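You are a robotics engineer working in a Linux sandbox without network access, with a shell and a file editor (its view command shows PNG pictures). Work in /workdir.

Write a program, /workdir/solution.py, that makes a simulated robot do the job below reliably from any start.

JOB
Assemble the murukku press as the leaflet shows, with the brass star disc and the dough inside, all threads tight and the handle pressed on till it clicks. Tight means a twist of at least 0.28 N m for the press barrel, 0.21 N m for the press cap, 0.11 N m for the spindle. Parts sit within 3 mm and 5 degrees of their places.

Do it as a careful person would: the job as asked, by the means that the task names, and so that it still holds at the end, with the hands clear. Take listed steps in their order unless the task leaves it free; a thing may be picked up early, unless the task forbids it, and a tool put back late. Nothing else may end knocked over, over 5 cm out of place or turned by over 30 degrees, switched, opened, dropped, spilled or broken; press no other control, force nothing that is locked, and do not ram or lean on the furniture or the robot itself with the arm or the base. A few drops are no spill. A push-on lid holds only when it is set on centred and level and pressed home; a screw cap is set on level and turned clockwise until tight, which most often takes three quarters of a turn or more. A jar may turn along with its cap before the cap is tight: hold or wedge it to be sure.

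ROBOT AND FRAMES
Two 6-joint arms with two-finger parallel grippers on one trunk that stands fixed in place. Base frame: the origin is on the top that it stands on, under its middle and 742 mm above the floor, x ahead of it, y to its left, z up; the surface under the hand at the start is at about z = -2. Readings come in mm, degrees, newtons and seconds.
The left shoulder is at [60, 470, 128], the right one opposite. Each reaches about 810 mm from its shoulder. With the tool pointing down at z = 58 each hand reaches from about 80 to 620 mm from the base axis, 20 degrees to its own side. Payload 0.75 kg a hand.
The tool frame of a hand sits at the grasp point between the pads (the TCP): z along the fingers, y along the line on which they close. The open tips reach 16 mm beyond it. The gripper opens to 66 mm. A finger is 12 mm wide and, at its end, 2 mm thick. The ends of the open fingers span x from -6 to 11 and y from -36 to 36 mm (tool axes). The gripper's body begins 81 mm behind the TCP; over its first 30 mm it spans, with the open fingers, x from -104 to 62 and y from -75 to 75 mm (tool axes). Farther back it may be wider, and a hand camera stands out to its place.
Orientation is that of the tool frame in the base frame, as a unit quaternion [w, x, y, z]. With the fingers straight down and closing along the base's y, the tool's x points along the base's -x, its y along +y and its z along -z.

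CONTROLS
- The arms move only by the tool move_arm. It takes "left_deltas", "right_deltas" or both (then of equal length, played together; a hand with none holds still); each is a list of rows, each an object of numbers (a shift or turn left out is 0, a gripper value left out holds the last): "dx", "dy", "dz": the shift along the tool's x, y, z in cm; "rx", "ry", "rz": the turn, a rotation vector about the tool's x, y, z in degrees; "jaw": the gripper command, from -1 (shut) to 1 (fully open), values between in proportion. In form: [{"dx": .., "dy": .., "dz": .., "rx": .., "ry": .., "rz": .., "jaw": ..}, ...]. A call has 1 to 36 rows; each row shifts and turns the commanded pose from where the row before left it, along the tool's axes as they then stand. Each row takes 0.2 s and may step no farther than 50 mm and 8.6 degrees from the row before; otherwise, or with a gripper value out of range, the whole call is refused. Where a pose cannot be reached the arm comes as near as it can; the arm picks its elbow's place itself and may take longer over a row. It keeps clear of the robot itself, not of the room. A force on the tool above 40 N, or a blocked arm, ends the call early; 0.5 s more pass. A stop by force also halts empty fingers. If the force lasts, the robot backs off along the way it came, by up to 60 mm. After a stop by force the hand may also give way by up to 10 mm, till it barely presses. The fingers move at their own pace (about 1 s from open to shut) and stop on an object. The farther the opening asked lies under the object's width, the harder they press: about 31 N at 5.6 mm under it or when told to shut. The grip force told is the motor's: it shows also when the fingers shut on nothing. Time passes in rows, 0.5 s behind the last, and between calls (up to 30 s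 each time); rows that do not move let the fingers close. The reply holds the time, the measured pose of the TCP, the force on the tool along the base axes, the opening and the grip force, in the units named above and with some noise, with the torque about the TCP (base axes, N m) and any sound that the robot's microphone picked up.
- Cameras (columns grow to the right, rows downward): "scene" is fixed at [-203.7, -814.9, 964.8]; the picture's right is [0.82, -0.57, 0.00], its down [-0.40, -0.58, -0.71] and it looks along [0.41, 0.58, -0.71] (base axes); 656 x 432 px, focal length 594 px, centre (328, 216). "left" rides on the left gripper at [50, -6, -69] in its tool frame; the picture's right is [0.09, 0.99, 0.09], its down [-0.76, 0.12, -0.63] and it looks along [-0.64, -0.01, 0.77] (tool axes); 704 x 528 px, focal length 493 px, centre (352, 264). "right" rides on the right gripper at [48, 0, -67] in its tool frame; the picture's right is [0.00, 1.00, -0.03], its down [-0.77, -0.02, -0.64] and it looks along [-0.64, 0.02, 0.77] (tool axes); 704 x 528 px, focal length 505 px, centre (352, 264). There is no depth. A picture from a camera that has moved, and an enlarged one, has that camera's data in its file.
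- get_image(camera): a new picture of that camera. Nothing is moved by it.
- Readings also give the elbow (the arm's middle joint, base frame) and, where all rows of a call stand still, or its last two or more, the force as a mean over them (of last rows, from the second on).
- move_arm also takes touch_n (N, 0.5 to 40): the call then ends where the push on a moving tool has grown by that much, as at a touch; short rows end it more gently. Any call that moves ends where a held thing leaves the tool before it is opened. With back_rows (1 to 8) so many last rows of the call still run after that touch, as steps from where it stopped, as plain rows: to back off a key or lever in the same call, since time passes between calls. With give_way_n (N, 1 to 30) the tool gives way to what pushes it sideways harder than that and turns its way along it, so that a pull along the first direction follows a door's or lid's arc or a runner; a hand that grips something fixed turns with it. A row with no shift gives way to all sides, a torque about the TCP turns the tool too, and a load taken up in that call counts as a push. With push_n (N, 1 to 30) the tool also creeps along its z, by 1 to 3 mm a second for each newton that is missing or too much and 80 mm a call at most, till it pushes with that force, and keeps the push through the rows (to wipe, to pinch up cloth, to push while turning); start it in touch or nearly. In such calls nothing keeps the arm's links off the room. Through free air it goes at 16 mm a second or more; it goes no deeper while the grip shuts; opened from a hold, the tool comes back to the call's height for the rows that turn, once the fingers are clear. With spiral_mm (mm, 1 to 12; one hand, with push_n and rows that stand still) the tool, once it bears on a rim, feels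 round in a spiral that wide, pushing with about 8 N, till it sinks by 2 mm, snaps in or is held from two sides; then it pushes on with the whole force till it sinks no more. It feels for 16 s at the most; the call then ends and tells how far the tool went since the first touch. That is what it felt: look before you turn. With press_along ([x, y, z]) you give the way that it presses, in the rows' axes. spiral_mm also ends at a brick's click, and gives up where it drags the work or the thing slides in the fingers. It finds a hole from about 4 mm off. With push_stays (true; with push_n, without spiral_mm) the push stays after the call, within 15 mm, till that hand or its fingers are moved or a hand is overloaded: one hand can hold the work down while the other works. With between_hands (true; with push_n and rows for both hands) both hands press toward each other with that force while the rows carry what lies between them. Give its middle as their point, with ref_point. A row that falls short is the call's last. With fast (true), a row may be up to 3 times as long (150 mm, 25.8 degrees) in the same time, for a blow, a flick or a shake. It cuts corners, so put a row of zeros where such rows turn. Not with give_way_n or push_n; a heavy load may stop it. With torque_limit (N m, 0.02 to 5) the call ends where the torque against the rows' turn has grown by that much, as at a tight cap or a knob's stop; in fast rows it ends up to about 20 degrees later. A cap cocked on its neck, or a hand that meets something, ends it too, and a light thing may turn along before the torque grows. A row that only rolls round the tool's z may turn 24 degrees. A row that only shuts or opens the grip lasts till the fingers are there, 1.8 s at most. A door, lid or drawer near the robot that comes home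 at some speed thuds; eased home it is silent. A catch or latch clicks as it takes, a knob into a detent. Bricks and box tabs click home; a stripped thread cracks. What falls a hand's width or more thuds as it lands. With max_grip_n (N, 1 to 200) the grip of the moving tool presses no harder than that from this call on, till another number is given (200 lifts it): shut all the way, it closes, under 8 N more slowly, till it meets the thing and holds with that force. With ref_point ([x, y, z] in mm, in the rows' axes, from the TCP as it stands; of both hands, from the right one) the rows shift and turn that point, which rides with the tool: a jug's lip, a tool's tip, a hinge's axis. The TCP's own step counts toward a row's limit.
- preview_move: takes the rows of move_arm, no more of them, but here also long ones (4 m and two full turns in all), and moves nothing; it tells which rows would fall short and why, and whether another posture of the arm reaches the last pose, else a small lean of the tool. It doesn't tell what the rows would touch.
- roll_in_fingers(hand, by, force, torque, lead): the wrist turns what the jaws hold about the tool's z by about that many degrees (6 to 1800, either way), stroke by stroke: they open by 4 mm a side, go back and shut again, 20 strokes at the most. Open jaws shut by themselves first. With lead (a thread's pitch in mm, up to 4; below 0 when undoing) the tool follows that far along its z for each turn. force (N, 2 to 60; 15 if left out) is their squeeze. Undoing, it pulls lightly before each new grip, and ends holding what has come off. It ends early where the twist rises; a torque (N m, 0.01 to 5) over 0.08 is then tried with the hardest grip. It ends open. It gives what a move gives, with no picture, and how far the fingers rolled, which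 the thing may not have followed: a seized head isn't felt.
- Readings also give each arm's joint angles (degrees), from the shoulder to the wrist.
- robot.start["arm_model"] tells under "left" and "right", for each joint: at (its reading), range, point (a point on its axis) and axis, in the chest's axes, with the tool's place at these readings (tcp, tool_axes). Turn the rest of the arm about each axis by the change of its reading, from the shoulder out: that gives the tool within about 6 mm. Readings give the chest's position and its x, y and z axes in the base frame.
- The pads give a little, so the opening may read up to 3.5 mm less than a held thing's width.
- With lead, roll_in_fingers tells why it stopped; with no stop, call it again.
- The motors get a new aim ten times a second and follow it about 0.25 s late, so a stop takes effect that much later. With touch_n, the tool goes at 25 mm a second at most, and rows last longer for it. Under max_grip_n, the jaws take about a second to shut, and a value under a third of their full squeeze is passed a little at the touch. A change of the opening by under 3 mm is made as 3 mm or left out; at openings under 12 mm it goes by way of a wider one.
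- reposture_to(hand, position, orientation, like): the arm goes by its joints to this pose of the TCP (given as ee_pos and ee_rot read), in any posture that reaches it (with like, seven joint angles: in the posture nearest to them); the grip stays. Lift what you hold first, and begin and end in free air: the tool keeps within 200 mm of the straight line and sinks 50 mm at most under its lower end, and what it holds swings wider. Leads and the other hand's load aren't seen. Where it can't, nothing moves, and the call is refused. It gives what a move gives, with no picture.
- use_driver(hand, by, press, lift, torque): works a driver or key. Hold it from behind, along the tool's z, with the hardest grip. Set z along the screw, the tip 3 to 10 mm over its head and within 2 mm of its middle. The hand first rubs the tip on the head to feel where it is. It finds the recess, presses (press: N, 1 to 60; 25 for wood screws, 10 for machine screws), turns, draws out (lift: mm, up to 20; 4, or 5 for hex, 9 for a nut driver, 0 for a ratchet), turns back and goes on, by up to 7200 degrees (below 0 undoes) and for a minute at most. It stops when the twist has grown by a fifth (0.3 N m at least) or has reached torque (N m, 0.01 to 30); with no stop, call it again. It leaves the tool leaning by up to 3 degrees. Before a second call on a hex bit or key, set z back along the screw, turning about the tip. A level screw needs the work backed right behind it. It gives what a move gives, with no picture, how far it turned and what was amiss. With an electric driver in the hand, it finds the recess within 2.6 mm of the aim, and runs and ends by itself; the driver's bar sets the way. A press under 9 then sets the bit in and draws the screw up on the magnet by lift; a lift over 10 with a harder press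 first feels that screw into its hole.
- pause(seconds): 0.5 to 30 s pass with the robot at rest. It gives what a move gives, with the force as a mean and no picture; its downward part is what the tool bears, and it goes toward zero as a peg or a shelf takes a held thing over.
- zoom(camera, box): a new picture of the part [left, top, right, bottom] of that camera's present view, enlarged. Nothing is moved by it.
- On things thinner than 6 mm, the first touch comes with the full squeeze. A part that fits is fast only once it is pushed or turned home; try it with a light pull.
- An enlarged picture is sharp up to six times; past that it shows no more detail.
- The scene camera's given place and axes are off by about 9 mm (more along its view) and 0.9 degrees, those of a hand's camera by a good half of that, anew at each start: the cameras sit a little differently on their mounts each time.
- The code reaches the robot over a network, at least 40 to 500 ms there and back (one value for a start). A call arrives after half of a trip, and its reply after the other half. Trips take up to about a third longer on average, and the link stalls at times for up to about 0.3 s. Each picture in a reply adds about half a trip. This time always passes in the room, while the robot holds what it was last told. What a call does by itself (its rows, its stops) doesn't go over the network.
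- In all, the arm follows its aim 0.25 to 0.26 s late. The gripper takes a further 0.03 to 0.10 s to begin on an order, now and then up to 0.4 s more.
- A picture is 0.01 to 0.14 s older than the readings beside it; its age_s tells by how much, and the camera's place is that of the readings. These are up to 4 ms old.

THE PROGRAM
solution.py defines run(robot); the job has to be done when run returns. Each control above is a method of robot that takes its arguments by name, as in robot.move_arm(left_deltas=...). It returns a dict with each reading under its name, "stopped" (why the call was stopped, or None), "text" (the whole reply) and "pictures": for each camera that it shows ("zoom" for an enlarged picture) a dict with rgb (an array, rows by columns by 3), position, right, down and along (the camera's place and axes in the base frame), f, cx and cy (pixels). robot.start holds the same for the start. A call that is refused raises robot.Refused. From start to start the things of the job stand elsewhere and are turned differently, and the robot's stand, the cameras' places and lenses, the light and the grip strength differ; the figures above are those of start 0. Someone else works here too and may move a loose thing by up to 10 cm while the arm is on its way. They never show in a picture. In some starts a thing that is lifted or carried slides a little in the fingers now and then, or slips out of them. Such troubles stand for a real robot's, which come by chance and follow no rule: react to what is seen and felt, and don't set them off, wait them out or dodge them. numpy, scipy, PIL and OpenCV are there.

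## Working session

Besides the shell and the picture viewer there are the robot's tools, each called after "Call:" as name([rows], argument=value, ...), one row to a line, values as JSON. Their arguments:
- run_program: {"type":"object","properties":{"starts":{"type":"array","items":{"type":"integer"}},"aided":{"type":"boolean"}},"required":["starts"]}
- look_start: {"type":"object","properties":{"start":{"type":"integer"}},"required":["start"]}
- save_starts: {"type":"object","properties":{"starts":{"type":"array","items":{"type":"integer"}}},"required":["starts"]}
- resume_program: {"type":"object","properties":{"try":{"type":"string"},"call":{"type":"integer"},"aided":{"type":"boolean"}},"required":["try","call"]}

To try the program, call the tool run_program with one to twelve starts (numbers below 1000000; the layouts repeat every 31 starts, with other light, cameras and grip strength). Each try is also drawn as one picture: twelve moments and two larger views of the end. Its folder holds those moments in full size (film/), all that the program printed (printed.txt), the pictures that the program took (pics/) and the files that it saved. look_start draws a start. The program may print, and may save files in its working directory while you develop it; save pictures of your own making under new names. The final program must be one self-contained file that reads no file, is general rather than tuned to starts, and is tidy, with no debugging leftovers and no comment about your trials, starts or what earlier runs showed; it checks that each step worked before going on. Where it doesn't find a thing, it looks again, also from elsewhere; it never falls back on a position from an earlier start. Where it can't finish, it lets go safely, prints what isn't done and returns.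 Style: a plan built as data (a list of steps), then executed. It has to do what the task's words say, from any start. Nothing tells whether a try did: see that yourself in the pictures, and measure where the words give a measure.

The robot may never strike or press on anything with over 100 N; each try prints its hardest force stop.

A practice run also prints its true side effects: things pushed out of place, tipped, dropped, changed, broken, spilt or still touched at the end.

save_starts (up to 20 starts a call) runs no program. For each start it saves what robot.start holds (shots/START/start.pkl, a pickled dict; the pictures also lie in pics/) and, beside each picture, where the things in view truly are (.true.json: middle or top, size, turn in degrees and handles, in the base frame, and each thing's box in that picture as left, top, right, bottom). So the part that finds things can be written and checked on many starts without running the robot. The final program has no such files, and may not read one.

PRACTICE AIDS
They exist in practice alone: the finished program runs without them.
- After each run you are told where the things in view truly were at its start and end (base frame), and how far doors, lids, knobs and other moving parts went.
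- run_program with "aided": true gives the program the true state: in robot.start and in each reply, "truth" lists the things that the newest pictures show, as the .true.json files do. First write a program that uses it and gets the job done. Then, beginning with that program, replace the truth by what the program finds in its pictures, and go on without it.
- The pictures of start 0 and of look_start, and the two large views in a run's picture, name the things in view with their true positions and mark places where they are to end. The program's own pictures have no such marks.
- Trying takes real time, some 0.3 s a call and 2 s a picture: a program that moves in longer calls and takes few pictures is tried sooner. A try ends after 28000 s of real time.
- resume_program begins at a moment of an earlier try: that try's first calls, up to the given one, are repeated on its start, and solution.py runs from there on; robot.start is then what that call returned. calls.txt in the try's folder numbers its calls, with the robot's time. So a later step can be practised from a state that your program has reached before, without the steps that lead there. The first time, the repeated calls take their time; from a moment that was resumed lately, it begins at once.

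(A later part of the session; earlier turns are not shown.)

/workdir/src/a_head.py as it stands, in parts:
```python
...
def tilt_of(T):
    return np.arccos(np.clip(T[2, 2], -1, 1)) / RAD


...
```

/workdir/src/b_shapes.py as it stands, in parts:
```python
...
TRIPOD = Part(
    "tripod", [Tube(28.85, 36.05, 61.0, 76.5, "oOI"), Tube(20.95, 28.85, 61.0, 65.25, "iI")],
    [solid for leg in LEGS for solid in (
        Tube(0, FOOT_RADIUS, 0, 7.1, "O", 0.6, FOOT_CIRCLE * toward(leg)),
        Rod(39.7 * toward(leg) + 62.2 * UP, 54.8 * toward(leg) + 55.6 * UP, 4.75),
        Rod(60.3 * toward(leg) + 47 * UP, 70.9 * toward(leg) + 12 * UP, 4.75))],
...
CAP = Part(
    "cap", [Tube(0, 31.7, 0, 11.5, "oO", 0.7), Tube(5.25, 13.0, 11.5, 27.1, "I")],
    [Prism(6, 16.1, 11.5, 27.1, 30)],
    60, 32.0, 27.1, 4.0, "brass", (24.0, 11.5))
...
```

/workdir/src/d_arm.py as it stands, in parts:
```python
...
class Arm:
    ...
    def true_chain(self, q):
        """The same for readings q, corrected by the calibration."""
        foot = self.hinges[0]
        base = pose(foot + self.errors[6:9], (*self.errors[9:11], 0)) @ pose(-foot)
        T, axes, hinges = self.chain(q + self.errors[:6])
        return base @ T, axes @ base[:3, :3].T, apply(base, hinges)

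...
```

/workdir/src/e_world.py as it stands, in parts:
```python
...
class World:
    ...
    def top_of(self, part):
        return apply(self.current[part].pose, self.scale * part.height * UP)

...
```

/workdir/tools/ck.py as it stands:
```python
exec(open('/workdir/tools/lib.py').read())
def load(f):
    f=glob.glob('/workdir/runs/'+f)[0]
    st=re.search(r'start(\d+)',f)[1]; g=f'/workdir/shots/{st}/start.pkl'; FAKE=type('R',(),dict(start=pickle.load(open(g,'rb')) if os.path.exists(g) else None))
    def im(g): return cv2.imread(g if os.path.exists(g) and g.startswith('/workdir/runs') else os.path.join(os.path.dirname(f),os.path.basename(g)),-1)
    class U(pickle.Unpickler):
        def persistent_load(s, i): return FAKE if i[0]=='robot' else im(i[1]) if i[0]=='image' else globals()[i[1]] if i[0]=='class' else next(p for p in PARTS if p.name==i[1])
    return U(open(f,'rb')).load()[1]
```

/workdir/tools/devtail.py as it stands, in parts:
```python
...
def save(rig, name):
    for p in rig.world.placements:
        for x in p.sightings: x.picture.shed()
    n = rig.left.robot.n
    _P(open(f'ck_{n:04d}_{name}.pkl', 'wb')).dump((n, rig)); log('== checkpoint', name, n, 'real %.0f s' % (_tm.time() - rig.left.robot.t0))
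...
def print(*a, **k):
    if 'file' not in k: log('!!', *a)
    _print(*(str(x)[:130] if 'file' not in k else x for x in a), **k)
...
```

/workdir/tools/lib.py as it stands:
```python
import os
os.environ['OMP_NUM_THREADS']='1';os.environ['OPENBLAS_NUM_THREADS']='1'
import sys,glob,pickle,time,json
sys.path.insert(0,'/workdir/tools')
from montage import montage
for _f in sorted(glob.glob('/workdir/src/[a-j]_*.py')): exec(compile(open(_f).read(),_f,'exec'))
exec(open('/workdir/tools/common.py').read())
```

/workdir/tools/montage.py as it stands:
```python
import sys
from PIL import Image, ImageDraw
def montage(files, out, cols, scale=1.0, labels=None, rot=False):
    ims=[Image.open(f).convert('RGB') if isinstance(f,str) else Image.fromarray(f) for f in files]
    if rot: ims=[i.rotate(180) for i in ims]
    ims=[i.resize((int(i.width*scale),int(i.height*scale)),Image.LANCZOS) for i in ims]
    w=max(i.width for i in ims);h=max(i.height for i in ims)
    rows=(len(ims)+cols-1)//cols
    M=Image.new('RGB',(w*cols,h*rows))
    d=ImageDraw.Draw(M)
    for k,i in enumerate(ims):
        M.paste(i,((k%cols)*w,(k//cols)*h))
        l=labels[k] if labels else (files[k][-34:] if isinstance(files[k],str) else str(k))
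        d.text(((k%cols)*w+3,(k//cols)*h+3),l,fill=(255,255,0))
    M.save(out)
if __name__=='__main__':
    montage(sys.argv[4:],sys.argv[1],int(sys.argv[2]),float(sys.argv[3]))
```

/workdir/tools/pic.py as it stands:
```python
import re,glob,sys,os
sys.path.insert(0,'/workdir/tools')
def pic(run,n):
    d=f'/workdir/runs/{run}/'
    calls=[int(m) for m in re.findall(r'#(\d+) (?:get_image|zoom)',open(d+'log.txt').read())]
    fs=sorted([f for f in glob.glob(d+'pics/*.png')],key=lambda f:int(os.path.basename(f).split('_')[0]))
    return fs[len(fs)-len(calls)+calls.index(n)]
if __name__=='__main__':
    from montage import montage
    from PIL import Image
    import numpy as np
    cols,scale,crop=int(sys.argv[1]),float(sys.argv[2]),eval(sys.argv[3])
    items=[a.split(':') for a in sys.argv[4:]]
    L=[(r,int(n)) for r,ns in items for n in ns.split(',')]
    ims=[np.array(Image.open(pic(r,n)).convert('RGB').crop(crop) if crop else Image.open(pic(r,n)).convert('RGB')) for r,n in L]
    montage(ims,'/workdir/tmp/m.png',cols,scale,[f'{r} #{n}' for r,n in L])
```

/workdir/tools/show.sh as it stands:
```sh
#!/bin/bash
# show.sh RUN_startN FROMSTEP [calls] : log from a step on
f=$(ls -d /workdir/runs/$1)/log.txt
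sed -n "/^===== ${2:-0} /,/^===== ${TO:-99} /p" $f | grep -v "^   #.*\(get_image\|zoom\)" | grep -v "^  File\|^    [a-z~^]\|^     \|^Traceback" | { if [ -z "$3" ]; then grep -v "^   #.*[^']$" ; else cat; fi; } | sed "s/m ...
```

View /workdir/tmp/m.png

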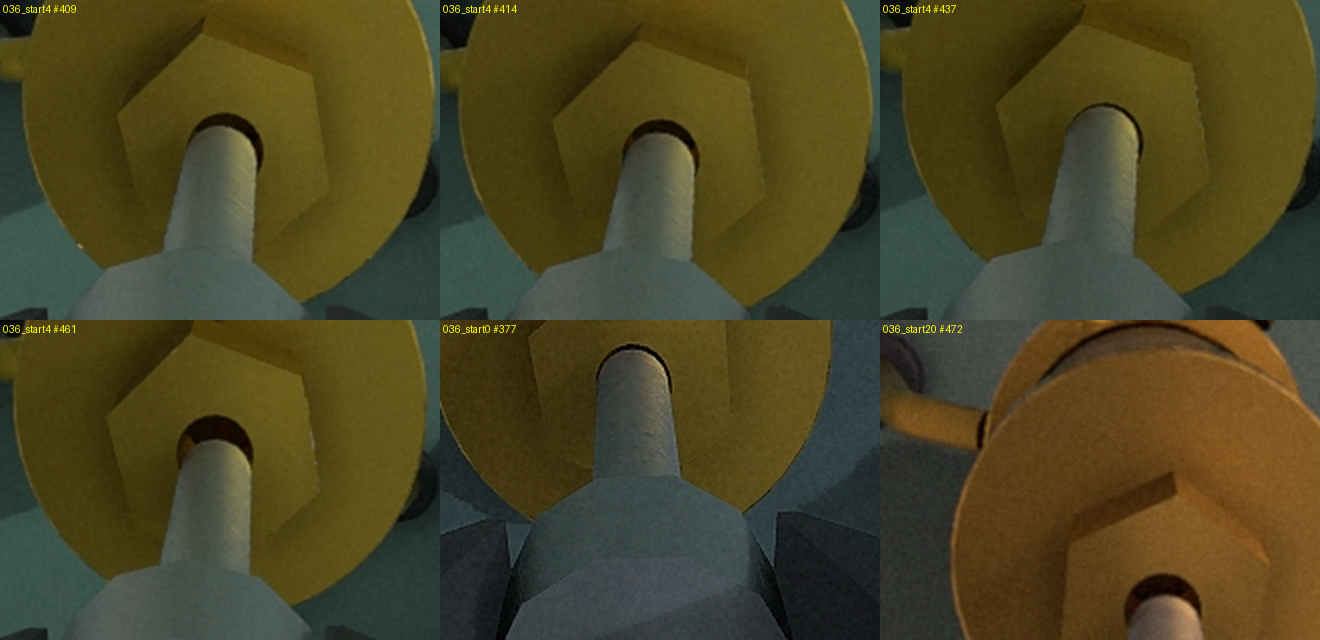

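```bash
cd /workdir && for s in 4 20 0; do echo start $s; W=200 TO=10 tools/show.sh 036_start$s 9 c | grep -B1 "DIP" | grep -v "^--" | paste - - | sed 's/t[0-9]* mv [0-9]*} //; s/M\[[^]]*\]//; s/ o[0-9.]* g[0-9.]*//' | head -16; done; python - <<'E'
exec(open('tools/ck.py').read())
for s in (0,4,20):
    rig=load(f'036_start{s}/ck*s8*'); w=rig.world
    print(s,w.scale,w.table,w.top_of(CAP), rig.right.errors)
E
```

```text
start 4
 #410 p[141.8, -86.9, 274.9] F[-5.6, -16.6, 3.0]  	 DIP 8.8 [-1.07 -.88 -3.2 ]
 #415 p[141.8, -86.5, 274.9] F[-3.2, -16.7, .9]  	 DIP 7.4 [-.01 -.98 -2.09]
 #443 p[142.5, -86.0, 276.1] F[-1.4, -7.0, 6.2]  	 DIP 7.0 [-.54 -.55 -2.17]
 #454 p[142.6, -86.2, 276.3] F[-2.2, -15.6, 2.6]  	 DIP 8.5 [0.56 -.84 -3.04]
 #477 p[141.4, -84.5, 277.1] F[-1.8, -9.0, 3.3]  	 DIP 6.3 [0.23 .72 -1.51]
 #500 p[141.9, -86.4, 276.9] F[-2.3, -14.2, -1.8]  	 DIP 7.5 [1.07 .49 -3. ]
 #508 p[142.2, -86.3, 276.8] F[-2.4, -12.8, 1.2]  	 DIP 8.5 [-.16 1.16 -3.59]
 #515 p[143.6, -85.6, 277.0] F[-.8, -7.8, 5.0]  	 DIP 7.5 [0.4 .46 -2.32]
 #551 p[142.9, -84.4, 278.9] F[0.2, -1.5, 10.6]  	 DIP 6.0 [0.27 .05 -.5 ]
 #580 p[142.8, -86.0, 279.5] F[-1.0, -8.1, 9.6]  	 DIP 9.0 [1.71 -1.6 -3.56]
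 #599 p[139.4, -84.8, 279.7] F[-1.6, -7.2, 4.5]  	 DIP 7.6 [-.21 1.44 -2.3 ]
 #604 p[142.1, -86.7, 279.6] F[0.1, -5.6, 6.3]  	 DIP 8.6 [0.97 1.87 -3.43]
 #618 p[143.0, -87.7, 280.3] F[-2.3, -9.3, 5.3]  	 DIP 7.8 [-.48 .14 -2.97]
 #635 p[142.7, -86.0, 279.9] F[-4.5, -12.9, 1.5]  	 DIP 7.2 [-2.35 -.27 -2.56]
 #649 p[142.5, -86.5, 280.3] F[-1.1, -3.8, 11.6]  	 DIP 8.7 [-.07 -.33 -3.42]
 #666 p[141.3, -84.3, 279.2] F[-1.8, -12.5, .4]  	 DIP 8.3 [-.76 1.87 -4.59]
start 20
 #473 p[141.6, -78.1, 277.0] F[-2.3, -6.9, 1.4]  	 DIP 8.0 [-.23 -1.08 -6.53]
 #504 p[142.6, -75.1, 276.4] F[-1.2, -2.2, 8.8]  	 DIP 8.6 [0.07 -.11 -6.62]
 #544 p[142.4, -75.1, 279.1] F[-3.6, -16.7, -4.4]  	 DIP 7.8 [0.51 -.37 -6.2 ]
 #571 p[143.2, -74.5, 278.2] F[-2.3, -13.5, -.3]  	 DIP 7.3 [0.28 -.31 -5.08]
 #587 p[143.3, -74.1, 278.3] F[-2.3, -9.3, 1.0]  	 DIP 9.4 [0.49 -.07 -7.24]
 #593 p[143.3, -74.5, 278.2] F[-1.8, -4.9, 5.3]  	 DIP 8.7 [-.92 -1.36 -6.54]
 #605 p[143.2, -72.9, 278.9] F[-.9, -7.6, .8]  	 DIP 7.9 [0.44 .25 -4.74]
 #616 p[143.1, -72.5, 279.3] F[-2.9, -15.3, -2.6]  	 DIP 9.0 [0.79 .97 -6.25]
 #628 p[142.2, -74.3, 279.0] F[-4.5, -20.5, -20.0]  	 DIP 8.7 [0.09 .06 -6.03]
start 0
 #378 p[167.4, -80.8, 233.1] F[-5.0, -12.8, -4.6]  	 DIP 8.2 [-. -.33 -8.98]
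0 0.9244636345180326 -2.6520482090645996 [165.02 -85.03 158.48] [ 0.43 -0.36 -0.07 -0.91  0.27 -0.19 -1.25 -1.98 -0.93 -0.16  0.27  0.27  0.07  0.01 -0.17  0.06 -0.  ]
4 1.0656060853835243 -0.5886342089285647 [136.79 -84.22 184.9 ] [ 0.01  0.02 -0.41  1.4  -0.37 -4.29 -0.18  0.73 -1.72  0.14 -0.23  0.27 -0.02  0.01 -0.19  0.04 -0.02]
20 1.072492546221986 -1.036511330380079 [147.5  -85.07 186.66] [-0.28  0.4  -0.05 -1.62  1.75  0.1   0.97  0.72 -0.73  0.03 -0.41  0.37 -0.01  0.09 -0.02  0.14  0.  ]
```

```bash
cd /workdir && python tools/pic.py 3 2.0 "(210,20,440,340)" 036_start4:395 036_start0:358 036_start20:$(W=200 TO=10 tools/show.sh 036_start20 9 >/dev/null; sed -n '/===== 9/,$p' runs/036_start20/log.txt | grep -B1 -m1 "LOAD spindle" | grep get_image | sed 's/ *#\([0-9]*\).*/\1/') && python - <<'E'
from PIL import Image
import numpy as np
im=np.array(Image.open('/workdir/tmp/m.png')).astype(float)
Image.fromarray((255*(im/200).clip(0,1)**0.75).astype(np.uint8)).save('/workdir/tmp/m.png')
E
```

```text
(no output)
```

View /workdir/tmp/m.png

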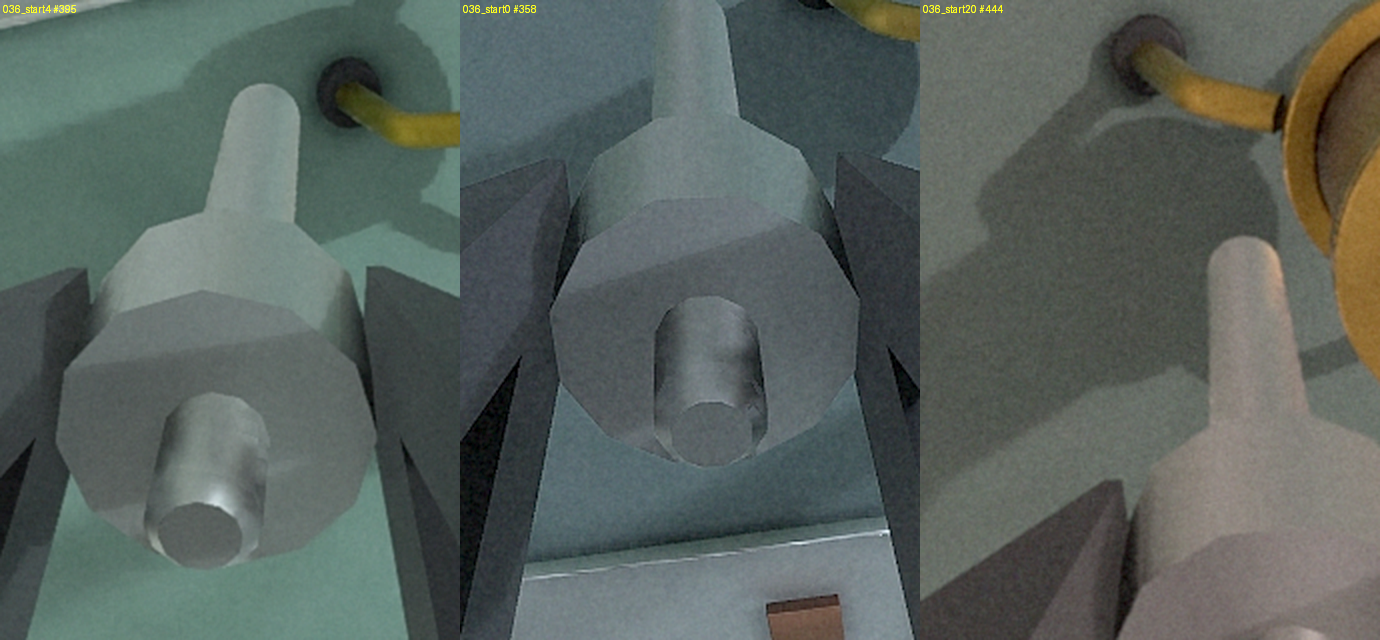

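```bash
cd /workdir && python tools/montage.py tmp/m.png 3 0.66 runs/036_start20/ov_0306_obs.jpg runs/036_start20/ov_0341_obs.jpg runs/036_start20/ov_0430_obs.jpg runs/036_start4/ov_0090_obs.jpg runs/036_start0/ov_0526_obs.jpg runs/036_start0/ov_0528_obs.jpg; W=150 TO=4 tools/show.sh 036_start20 3 | grep -v "settled\|LOAD" | head -30;  W=150 TO=7 tools/show.sh 036_start20 6 | head -9
```

```text
===== 3 set the barrel into the ring
 seen tripod:0.84/1.0 piston:0.83/1.0 handle:0.90/1.0 | cost 202.1 s 1.073 table -1.4 new [] 5.7s
 seen barrel:0.94/1.0 piston:0.80/0.6 cap:0.80/1.0 | cost 213.8 s 1.073 table -1.4 new [] 1.5s
 seen tripod:0.86/0.6 star disc:1.00/0.6 spindle:0.87/0.8 | cost 220.6 s 1.073 table -1.4 new [] 1.5s
 DIP 4.0 [0.14 -.54 -.97]
 DIP 4.4 [-.33 -.03 -1.5 ]
 DIP 4.1 [0.21 -.64 -1.05]
 DIP 5.2 [0.07 -.83 -2.33]
 DIP 5.0 [-.01 -.45 -2.13]
 DIP 5.4 [-.03 .11 -2.42]
 DIP 6.4 [1.34 -.3 -3.41]
 DIP 5.8 [0.32 .3 -2.76]
 DIP 6.1 [-1.27 .26 -5.22]
 seen barrel:0.94/1.0 | cost 221.3 s 1.073 table -1.4 new [] .6s
 INSPECT barrel proud .83 tilt .5 [148.2 -86.88 79.4 ] moved [-.35 .26] vs truth (([0.21, -2.47, .4 ]), 0) tripod yaw -115.0
== checkpoint s3 181 real 424 s
===== 4 screw the barrel tight
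===== 6 lay the piston on the dough
 seen piston:0.90/1.0 | cost 242.5 s 1.073 table -1.4 new [] .4s
 MOVED piston [210.0, -281.0, 15.0] [209.0, -333.0, 15.0] 0
!! lay the piston on the dough: the piston has been moved
 seen | cost 242.5 s 1.073 table -1.4 new [] .9s
 MISSED piston 306
== checkpoint miss 306 real 693 s
 seen piston:0.94/0.8 handle:0.92/1.0 | cost 266.8 s 1.073 table -1.3 new ['piston'] 1.3s
 seen piston:0.96/1.0 | cost 269.4 s 1.073 table -1.3 new [] .6s
```

View /workdir/tmp/m.png

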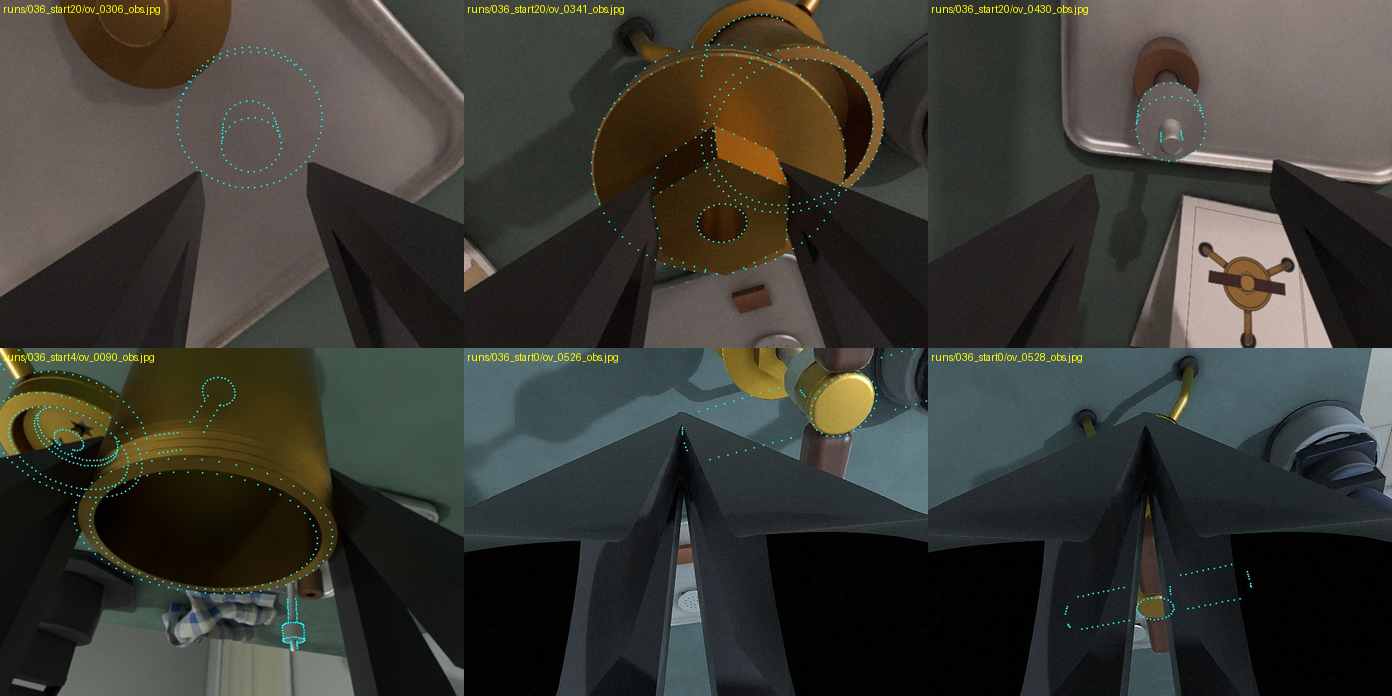

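```bash
cd /workdir && W=150 TO=4 tools/show.sh 036_start4 2 | grep -v "checkpoint" | tail -n +6 | head -34; echo;  W=150 TO=4 tools/show.sh 036_start20 2 | grep "LOAD barrel\|INSPECT\|DIP\|settled" | tail -32
```

```text
 LOAD star disc foot [3.35 .13 16.5 ] lean [-12.96 -.24] moved [0.02 .15 .03] q .91 .91 1 vs truth (([-.96, 1.7 , 1.77]), 1)
 seen tripod:0.86/1.0 piston:0.84/0.7 handle:0.94/1.0 | cost 107.3 s 1.066 table -1.1 new ['handle'] 2.7s
 LOAD star disc foot [3.39 .18 16.47] lean [-13.12 -.28] moved [0.04 .04 -.03] q .97 .97 1 vs truth (([-.52, 1.6 , 1.84]), 1)
 settled 4 calls, miss [0.18 -.57 3.98 .1 .05 .3 ]
 LOAD star disc foot [3.38 .18 16.44] lean [-13.04 -.19] moved [-.01 -. -.03] q .92 .92 1 vs truth (([0.28, 1.43, 2.37]), 0)
 DIP 4.0 [-.22 -.3 -2. ]
 MOVED star disc [136.0, -83.0, 82.0] [136.0, -83.0, 70.0] 0
 seen tripod:0.96/0.7 star disc:0.98/0.9 | cost 107.7 s 1.066 table -1.1 new [] .5s
 INSPECT star disc proud .91 tilt .7 [135.98 -81.16 69.33] moved [0.88 -1.15] vs truth (([-.01, 1.83, 1.33]), 0) tripod yaw 157.0
===== 3 set the barrel into the ring
 seen tripod:0.84/1.0 star disc:0.91/0.7 piston:0.87/0.9 | cost 109.6 s 1.066 table -1.1 new [] 4.7s
 seen barrel:0.92/1.0 | cost 110.0 s 1.066 table -1.1 new [] .3s
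 settled 0 calls, miss [1.09 -.74 .01 -.46 -.1 .01]
 settled 1 calls, miss [0.63 -.19 .68 -.01 -.02 .04]
 LOAD barrel foot [25.43 .04 78.9 ] lean [-18.89 .03] moved [-.6 -.04 -.02] q .97 .97 1 vs truth (([-.92, 2.7 , 2.36]), 1)
 seen spindle:0.84/1.0 | cost 154.0 s 1.067 table -1.4 new [] 3.0s
 MISSED tripod 90
 LOAD barrel foot [25.57 -.07 78.84] lean [-18.9 -. ] moved [0.14 -.11 -.06] q .99 .99 1 vs truth (([1.11, 3.58, 12.6 ]), 21)
 seen | cost 154.0 s 1.067 table -1.4 new [] 3.3s
 MISSED tripod 92
 LOAD barrel foot [25.67 -.06 78.8 ] lean [-18.93 -.01] moved [0.1 .01 -.04] q .95 .95 1 vs truth (([-.96, 3.63, 12.36]), 20)
 seen piston:0.86/1.0 cap:0.92/0.8 handle:0.87/0.9 | cost 158.2 s 1.067 table -1.4 new ['cap'] 4.3s
 MISSED tripod 94
 LOAD barrel foot [25.53 -.1 78.83] lean [-18.87 .03] moved [-.13 -.05 .04] q 1.0 1.0 1 vs truth (([1.69, 4.38, 14. ]), 29)
 seen tripod:0.76/0.9 star disc:0.99/0.7 cap:0.94/0.9 | cost 160.6 s 1.067 table -1.4 new ['tripod'] 6.6s
 LOAD barrel foot [25.63 -.12 78.78] lean [-18.88 .05] moved [0.09 -.02 -.05] q .96 .96 1 vs truth (([1.16, 1.39, 1.83]), 2)
 settled 0 calls, miss [-.19 -.31 3.09 .07 -.03 -.16]
 LOAD barrel foot [25.52 -.12 78.83] lean [-18.83 .04] moved [-.11 -. .05] q .96 .96 1 vs truth (([1.04, 1.94, .94]), 0)
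 DIP 5.2 [-.93 -.1 -2.37]
 settled 3 calls, miss [0.5 -.41 4.29 .27 -.05 .31]
 LOAD barrel foot [25.21 -.12 78.89] lean [-18.56 .05] moved [-.31 . .07] q .99 .99 1 vs truth (([0.74, 1.66, 1.19]), 0)
 DIP 6.5 [-1.85 -1.15 -3.47]
 settled 3 calls, miss [0.41 -.12 4.47 .08 -.19 -.23]
 LOAD barrel foot [24.38 -.58 79.19] lean [-17.95 .41] moved [-.82 -.46 .3 ] q .99 .99 1 vs truth (([1.42, 1.39, 1.31]), 1)

 settled 11 calls, miss [0.3 -.11 2.67 .17 .28 .25]
 LOAD barrel foot [23.97 .19 79.17] lean [-18.19 -.11] moved [-1.56 .05 .51] q 1.0 1.0 1 vs truth (([0.18, -1.03, 1.37]), 1)
 settled 3 calls, miss [0.09 -.67 3.93 .37 .13 .6 ]
 LOAD barrel foot [23.16 -.02 79.49] lean [-17.59 .06] moved [-.8 -.22 .32] q 1.0 1.0 1 vs truth (([-.28, -1.5 , .53]), 0)
 settled 9 calls, miss [0.17 .24 1.75 .46 -.01 -.26]
 LOAD barrel foot [22.11 -.09 79.75] lean [-16.8 .09] moved [-1.05 -.07 .26] q .99 .99 1 vs truth (([-.26, -1.71, .47]), 1)
 DIP 4.0 [0.14 -.54 -.97]
 settled 12 calls, miss [-.26 -.5 2.32 .28 -.15 -.2 ]
 LOAD barrel foot [21.76 -.1 79.88] lean [-16.55 .1 ] moved [-.35 -. .13] q .99 .99 1 vs truth (([0.21, -2.02, .96]), 0)
 DIP 4.4 [-.33 -.03 -1.5 ]
 settled 3 calls, miss [0.34 -.09 1.93 .24 .17 .49]
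 LOAD barrel foot [21.73 -.13 79.87] lean [-16.52 .11] moved [-.03 -.03 -. ] q 1.0 1.0 1 vs truth (([0.05, -1.83, .6 ]), 0)
 DIP 4.1 [0.21 -.64 -1.05]
 settled 3 calls, miss [0. -.74 3.07 .21 -.12 -.59]
 LOAD barrel foot [21.7 -.13 79.89] lean [-16.5 .12] moved [-.03 -. .01] q 1.0 1.0 1 vs truth (([0.48, -1.86, .73]), 0)
 DIP 5.2 [0.07 -.83 -2.33]
 settled 2 calls, miss [0.13 -.08 2.79 .18 -. .08]
 LOAD barrel foot [21.65 -.14 79.88] lean [-16.47 .13] moved [-.04 -.01 -.01] q 1.0 1.0 1 vs truth (([0.64, -1.77, .47]), 0)
 DIP 5.0 [-.01 -.45 -2.13]
 settled 4 calls, miss [0.2 -.16 3.27 .3 -.1 -.16]
 LOAD barrel foot [21.63 -.15 79.87] lean [-16.45 .13] moved [-.02 -.01 -.01] q .99 .99 1 vs truth (([0.64, -2.14, .95]), 0)
 DIP 5.4 [-.03 .11 -2.42]
 settled 3 calls, miss [0.1 -.45 4.18 .09 .02 -.21]
 LOAD barrel foot [21.73 -.14 79.79] lean [-16.49 .13] moved [0.1 .01 -.08] q .99 .99 1 vs truth (([-.33, -1.78, -.11]), 0)
 DIP 6.4 [1.34 -.3 -3.41]
 settled 1 calls, miss [-.19 -.29 3.56 .03 .14 .11]
 LOAD barrel foot [21.7 -.2 79.75] lean [-16.47 .17] moved [-.02 -.06 -.04] q 1.0 1.0 1 vs truth (([0.48, -2.06, .27]), 0)
 DIP 5.8 [0.32 .3 -2.76]
 settled 4 calls, miss [-.28 -.29 3.92 .01 -.17 -.16]
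 LOAD barrel foot [21.66 -.2 79.75] lean [-16.44 .18] moved [-.04 -. -. ] q 1.0 1.0 1 vs truth (([0.35, -1.37, .59]), 0)
 DIP 6.1 [-1.27 .26 -5.22]
 INSPECT barrel proud .83 tilt .5 [148.2 -86.88 79.4 ] moved [-.35 .26] vs truth (([0.21, -2.47, .4 ]), 0) tripod yaw -115.0
```

```bash
cd /workdir && grep "seen" runs/036_start4/log.txt | sed -n '15,42p' | sed 's/| cost//; s/ s 1.*new//' | cut -c1-170; grep -A1 "#89 \|#91 \|#95 " runs/036_start4/log.txt | cut -c1-200; python - <<'E'
exec(open('tools/ck.py').read())
for n in (90,92,94):
    rig=load(f'036_start4/ck_00{n}_miss*'); p,part=rig.missed; w=rig.world; a=p.arm
    print(n,p.q,p.slack,'tilt',180-tilt_of(a.true_chain(p.q)[0]), a.errors)
rig=load('036_start4/ck*s3*'); print(rig.left.errors)
for pl in rig.world.placements:
    if pl.part is TRIPOD: print(pl.at,[(s.picture.n,s.picture.arm.side[0]) for s in pl.sightings if hasattr(s.picture,'n')])
E
```

```text
  seen barrel:0.94/1.0  85.3 [] slack [-0.01 -0.07  0.03 -0.02 -0.   -0.01] 0.5s
  seen tripod:0.91/1.0 cap:0.87/0.9  92.7 [] slack [-0.09  0.05  0.06  0.    0.01 -0.03] 0.4s
  seen barrel:0.92/1.0  94.7 [] slack [-0.08 -0.01 -0.04 -0.01  0.03 -0.02] 0.2s
  seen   94.7 [] slack [ 0.15 -0.   -0.02  0.   -0.02  0.03] 0.3s
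  seen dough:0.87/0.9  96.3 [] slack [-0.19 -0.    0.18  0.03  0.03  0.02] 0.2s
  seen   96.3 [] slack [-0.05 -0.12  0.09 -0.03 -0.02 -0.03] 0.1s
  seen   96.3 [] slack [-0.01 -0.07 -0.07  0.02 -0.01 -0.03] 0.0s
  seen   96.3 [] slack [ 0.02  0.13 -0.04  0.02 -0.    0.04] 0.1s
  seen   96.3 [] slack [ 0.1   0.16 -0.08  0.01 -0.01  0.02] 0.0s
  seen   96.3 [] slack [-0.16 -0.08 -0.04  0.01  0.02 -0.02] 0.0s
  seen   96.3 [] slack [ 0.13 -0.01  0.02  0.02 -0.02  0.02] 0.1s
  seen   96.3 [] slack [ 0.17  0.18  0.    0.02 -0.01 -0.01] 0.1s
  seen   96.3 [] slack [-0.04 -0.02  0.05 -0.02 -0.02  0.04] 0.0s
  seen   96.3 [] slack [-0.11 -0.04 -0.08 -0.01  0.02  0.01] 0.3s
  seen   96.3 [] slack [ 0.11 -0.08 -0.03 -0.02 -0.01 -0.02] 0.1s
  seen   96.3 [] slack [0. 0. 0. 0. 0. 0.] 0.4s
  seen tripod:0.89/1.0  100.6 [] slack [-0.16 -0.19 -0.07 -0.02  0.02 -0.04] 0.5s
  seen tripod:0.94/1.0  100.9 [] slack [-0. -0. -0. -0.  0. -0.] 0.5s
  seen tripod:0.85/1.0 piston:0.90/0.6  102.1 ['piston'] slack [-0.03  0.    0.05 -0.    0.    0.01] 1.2s
  seen star disc:0.98/1.0  102.0 [] slack [-0.14 -0.02 -0.04 -0.    0.01 -0.  ] 0.4s
  seen tripod:0.86/1.0 piston:0.84/0.7 handle:0.94/1.0  107.3 ['handle'] slack [-0.09  0.03 -0.09  0.03  0.02 -0.01] 2.7s
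  seen tripod:0.96/0.7 star disc:0.98/0.9  107.7 [] slack [-0.   -0.    0.01  0.    0.   -0.  ] 0.5s
  seen tripod:0.84/1.0 star disc:0.91/0.7 piston:0.87/0.9  109.6 [] slack [ 0.05 -0.03  0.03 -0.   -0.01  0.01] 4.7s
  seen barrel:0.92/1.0  110.0 [] slack [-0.05 -0.   -0.   -0.    0.   -0.  ] 0.3s
  seen spindle:0.84/1.0  154.0 [] slack [ 0.7   0.41 -0.18  0.09 -0.04  0.24] 3.0s
  seen   154.0 [] slack [0. 0. 0. 0. 0. 0.] 3.3s
  seen piston:0.86/1.0 cap:0.92/0.8 handle:0.87/0.9  158.2 ['cap'] slack [ 0.22  0.03  0.    0.   -0.03  0.05] 4.3s
  seen tripod:0.76/0.9 star disc:0.99/0.7 cap:0.94/0.9  160.6 ['tripod'] slack [0.02 0.02 0.01 0.01 0.01 0.02] 6.6s
   #89 t249 move_a {'left_deltas': 25} p[195.8, 0.9, 168.2] F[-4.1, 13.1, -10.9] M[-0.4, -0.21, 0.08] o59.5 g33.0  
   #90 get_image {'camera': 'left'} 
--
   #91 t256 move_a {'left_deltas': 15} p[226.1, -33.4, 173.8] F[-8.6, 22.2, -12.2] M[-0.41, -0.1, 0.02] o59.5 g32.6  
   #92 get_image {'camera': 'left'} 
--
   #95 t273 move_a {'left_deltas': 15} p[333.5, -18.3, 172.8] F[-12.2, 19.6, -9.9] M[0.13, 0.19, 0.03] o59.5 g33.1  
   #96 get_image {'camera': 'left'} 
90 [72.33 12.49 87.7   4.32 59.4  -8.38] [ 0.7   0.41 -0.18  0.09 -0.04  0.24] tilt 18.235563084569947 [-0.38  0.21 -0.22 -1.29  2.35 -2.48  0.21 -0.85  0.79  0.16 -0.2   0.39 -0.08 -0.04  0.07  0.11  0.02]
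92 [ 71.2   23.97  68.29   1.5   72.09 -79.12] [0. 0. 0. 0. 0. 0.] tilt 13.246934271411334 [-0.38  0.21 -0.22 -1.29  2.35 -2.48  0.21 -0.85  0.79  0.16 -0.2   0.39 -0.08 -0.04  0.07  0.11  0.02]
94 [ 68.53  20.66  74.37   1.54  83.39 -11.82] [ 0.22  0.03  0.    0.   -0.03  0.05] tilt 0.7718323435058778 [-0.37  0.21 -0.24 -1.29  2.35 -2.47  0.21 -0.83  0.77  0.16 -0.2   0.39 -0.08 -0.04  0.08  0.11  0.02]
[-0.37  0.21 -0.24 -1.3   2.36 -2.47  0.21 -0.85  0.72  0.16 -0.18  0.4  -0.08 -0.04  0.08  0.1   0.02]
[419.78  39.17  -1.74] [(8, 'l'), (10, 'l'), (12, 'l'), (27, 'r'), (33, 'l')]
[135.77 -79.57  -1.65] [(46, 'r'), (49, 'l'), (62, 'l')]
[135.75 -79.69  -1.66] [(77, 'r'), (80, 'l')]
[135.24 -80.06  -1.76] [(96, 'l')]
[136.96 -79.96  -1.8 ] [(130, 'r')]
```

```bash
cd /workdir && python tools/montage.py tmp/m.png 2 1.0 runs/036_start4/ov_0090_obs.jpg runs/036_start4/ov_0096_obs.jpg
```

```text
(no output)
```

View /workdir/tmp/m.png

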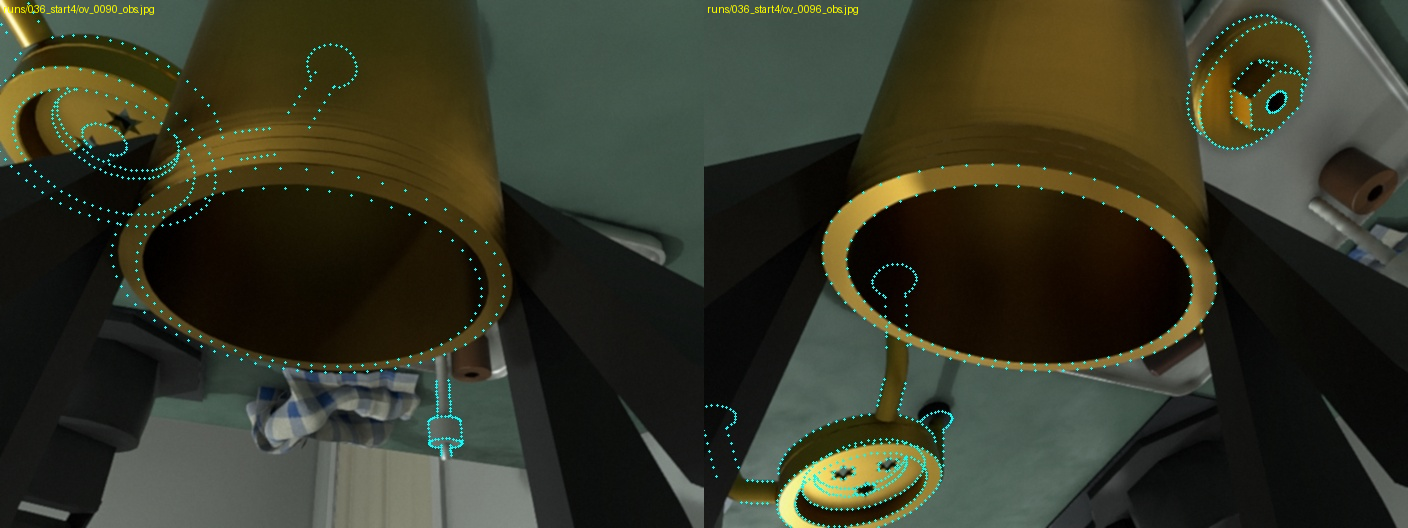

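```bash
cd /workdir && grep "MOVED" runs/036_start4/log.txt | grep -i "tray\|spindle\|handle" | head; grep -n "MOVED.*tray" runs/036_start0/log.txt; cat tools/ed.py; cat src/a_head.py src/f_site.py
```

```text
  MOVED spindle [368.0, -309.0, 54.0] [365.0, -316.0, 54.0] 0
  MOVED wooden handle [255.0, -295.0, 11.0] [251.0, -310.0, 11.0] 0
  MOVED spindle tray [321.0, -241.0, 16.0] [313.0, -252.0, 16.0] 0
  MOVED spindle [359.0, -319.0, 54.0] [330.0, -179.0, 12.0] 84
  MOVED spindle [330.0, -179.0, 12.0] [324.0, -175.0, 12.0] 84
def sub(f,a,b):
    f='/workdir/'+f; s=open(f).read(); assert s.count(a)==1,(f,a,s.count(a)); open(f,'w').write(s.replace(a,b))
def between(f,a,b,new):
    f='/workdir/'+f; s=open(f).read(); i=s.index(a); j=s.index(b,i) if b else len(s); open(f,'w').write(s[:i]+new+s[j:])
"""Assemble the murukku press.

The hand cameras find the parts by fitting edge models to their pictures. The
same fits calibrate the arms, whose readings are off by millimetres and degrees.
Lengths are in mm, angles in degrees, poses are 4 x 4 matrices in the base frame.
"""
import re
from contextlib import suppress
from copy import copy
from dataclasses import dataclass, field, replace
from functools import cached_property
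from itertools import product

import cv2
import numpy as np
from scipy.spatial.transform import Rotation


class Failure(Exception):
    """A step did not work."""


class Stopped(Failure):
    """The robot ended a move early."""


# ------------------------------------------------------------------ geometry

RAD = np.pi / 180
UP = np.array([0.0, 0.0, 1.0])


def pose(at=(0, 0, 0), turn=(0, 0, 0)):
    T = np.eye(4)
    T[:3, :3] = cv2.Rodrigues(np.asarray(turn, float) * RAD)[0]
    T[:3, 3] = at
    return T


def pose_from_axes(at, axes):
    u, _, v = np.linalg.svd(np.array(axes, float).T)
    T = pose(at)
    T[:3, :3] = u @ v
    return T


def inverse(T):
    return np.linalg.inv(T)


def apply(T, points):
    return np.asarray(points, float) @ T[:3, :3].T + T[:3, 3]


def nudged(T, step):
    """T shifted by step[:3] and turned about its own origin by step[3:]."""
    out = pose(turn=step[3:]) @ T
    out[:3, 3] = T[:3, 3] + step[:3]
    return out


def difference(A, B):
    """The step that nudges B onto A."""
    turn = Rotation.from_matrix(A[:3, :3] @ B[:3, :3].T).as_rotvec(degrees=True)
    return np.r_[A[:3, 3] - B[:3, 3], turn]


def raised(T, height):
    return pose((0, 0, height)) @ T


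def at_height(T, height):
    return raised(T, height - T[2, 3])


def spun(degrees):
    return pose(turn=(0, 0, degrees))


def pointing_down(at, heading):
    """Tool pose with the fingers down and the camera looking along heading."""
    return pose(at, (0, 0, heading)) @ pose(turn=(0, 180, 0))


def bearing(vector):
    return np.arctan2(vector[1], vector[0]) / RAD


def heading_of(tool):
    return bearing(-tool[:3, 0])


def toward(heading):
    return np.array([np.cos(heading * RAD), np.sin(heading * RAD), 0.0])


def wrapped(angle, period=360):
    return (angle + period / 2) % period - period / 2


def tilt_of(T):
    return np.arccos(np.clip(T[2, 2], -1, 1)) / RAD


def unit(v):
    return v / (np.linalg.norm(v, axis=-1, keepdims=True) + 1e-12)


def flat_distance(a, b):
    return float(np.hypot(a[0] - b[0], a[1] - b[1]))


def hinge_steps(axes, points, origin):
    """Columns: how one degree about each hinge nudges a frame at origin."""
    return np.r_[np.cross(axes, origin - points).T * RAD, np.transpose(axes)]


def slide_steps(axes):
    return np.r_[np.transpose(axes), np.zeros((3, len(axes)))]




# --------------------------------------------------------- room on the table

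GROUND = np.stack(np.meshgrid(np.arange(40, 400, CELL), np.arange(-220, 200, CELL), indexing="ij"), -1)
MAST_BERTH = 155.0      # from the robot's middle to the axis of a turning hand


def table_room(world, pictures):
    """For each cell of GROUND, how far the bare table extends round it."""
    points = np.dstack([GROUND, np.full(GROUND.shape[:2], world.table)])
    views, votes = np.zeros((2, *GROUND.shape[:2]))
    for arm in {picture.arm for picture in pictures}:
        own = [(picture, picture.project(points)) for picture in pictures if picture.arm is arm]
        colours = np.log([sample(cv2.blur(picture.rgb.astype(np.float32), (5, 5)), uv) + 1 for picture, uv in own])
        seen = np.array([picture.shows(uv) for picture, uv in own])
        tints = np.diff(colours, axis=-1)
        bare = np.linalg.norm(tints - np.median(tints[seen], axis=0), axis=-1) < 0.12
        views += seen.sum(0)
        votes += (seen & bare).sum(0)
    bare = votes > 0.3 * views
    for leg in LEGS:
        foot = apply(world.current[TRIPOD].pose, world.scale * FOOT_CIRCLE * toward(leg))
        bare |= np.linalg.norm(points - foot, axis=-1) < 2 * FOOT_RADIUS
    return CELL * cv2.distanceTransform(cv2.medianBlur(bare.astype(np.uint8), 5), cv2.DIST_L2, 5)


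def best_site(world, room, reaches):
    """The tripod's pose with most room for its feet, its hands and the arms' reaches."""
    sites = GROUND[::2, ::2]

    def distance(point):
        return np.linalg.norm(sites - point[:2], axis=-1)

    margins = [reach - distance(arm.shoulder) for arm, reach in reaches]
    margins += [distance(other.at) - world.scale * (other.part.radius + FOOT_CIRCLE + FOOT_RADIUS)
                for other in world.current.values() if other.part is not TRIPOD]
    margins.append(distance(np.zeros(2)) - MAST_BERTH)
    options = []
    for yaw in range(0, 120, 10):
        feet = [sites + world.scale * FOOT_CIRCLE * toward(yaw + leg)[:2] for leg in LEGS]
        spare = [sample(room, (foot - GROUND[0, 0])[..., ::-1] / CELL) - world.scale * FOOT_RADIUS for foot in feet]
        cramp = np.exp(-np.array(margins + spare) / 10).sum(0)
        options.append((cramp.min(), pose((*sites.reshape(-1, 2)[cramp.argmin()], world.table), (0, 0, yaw))))
    return min(options, key=lambda option: option[0])[1]
```

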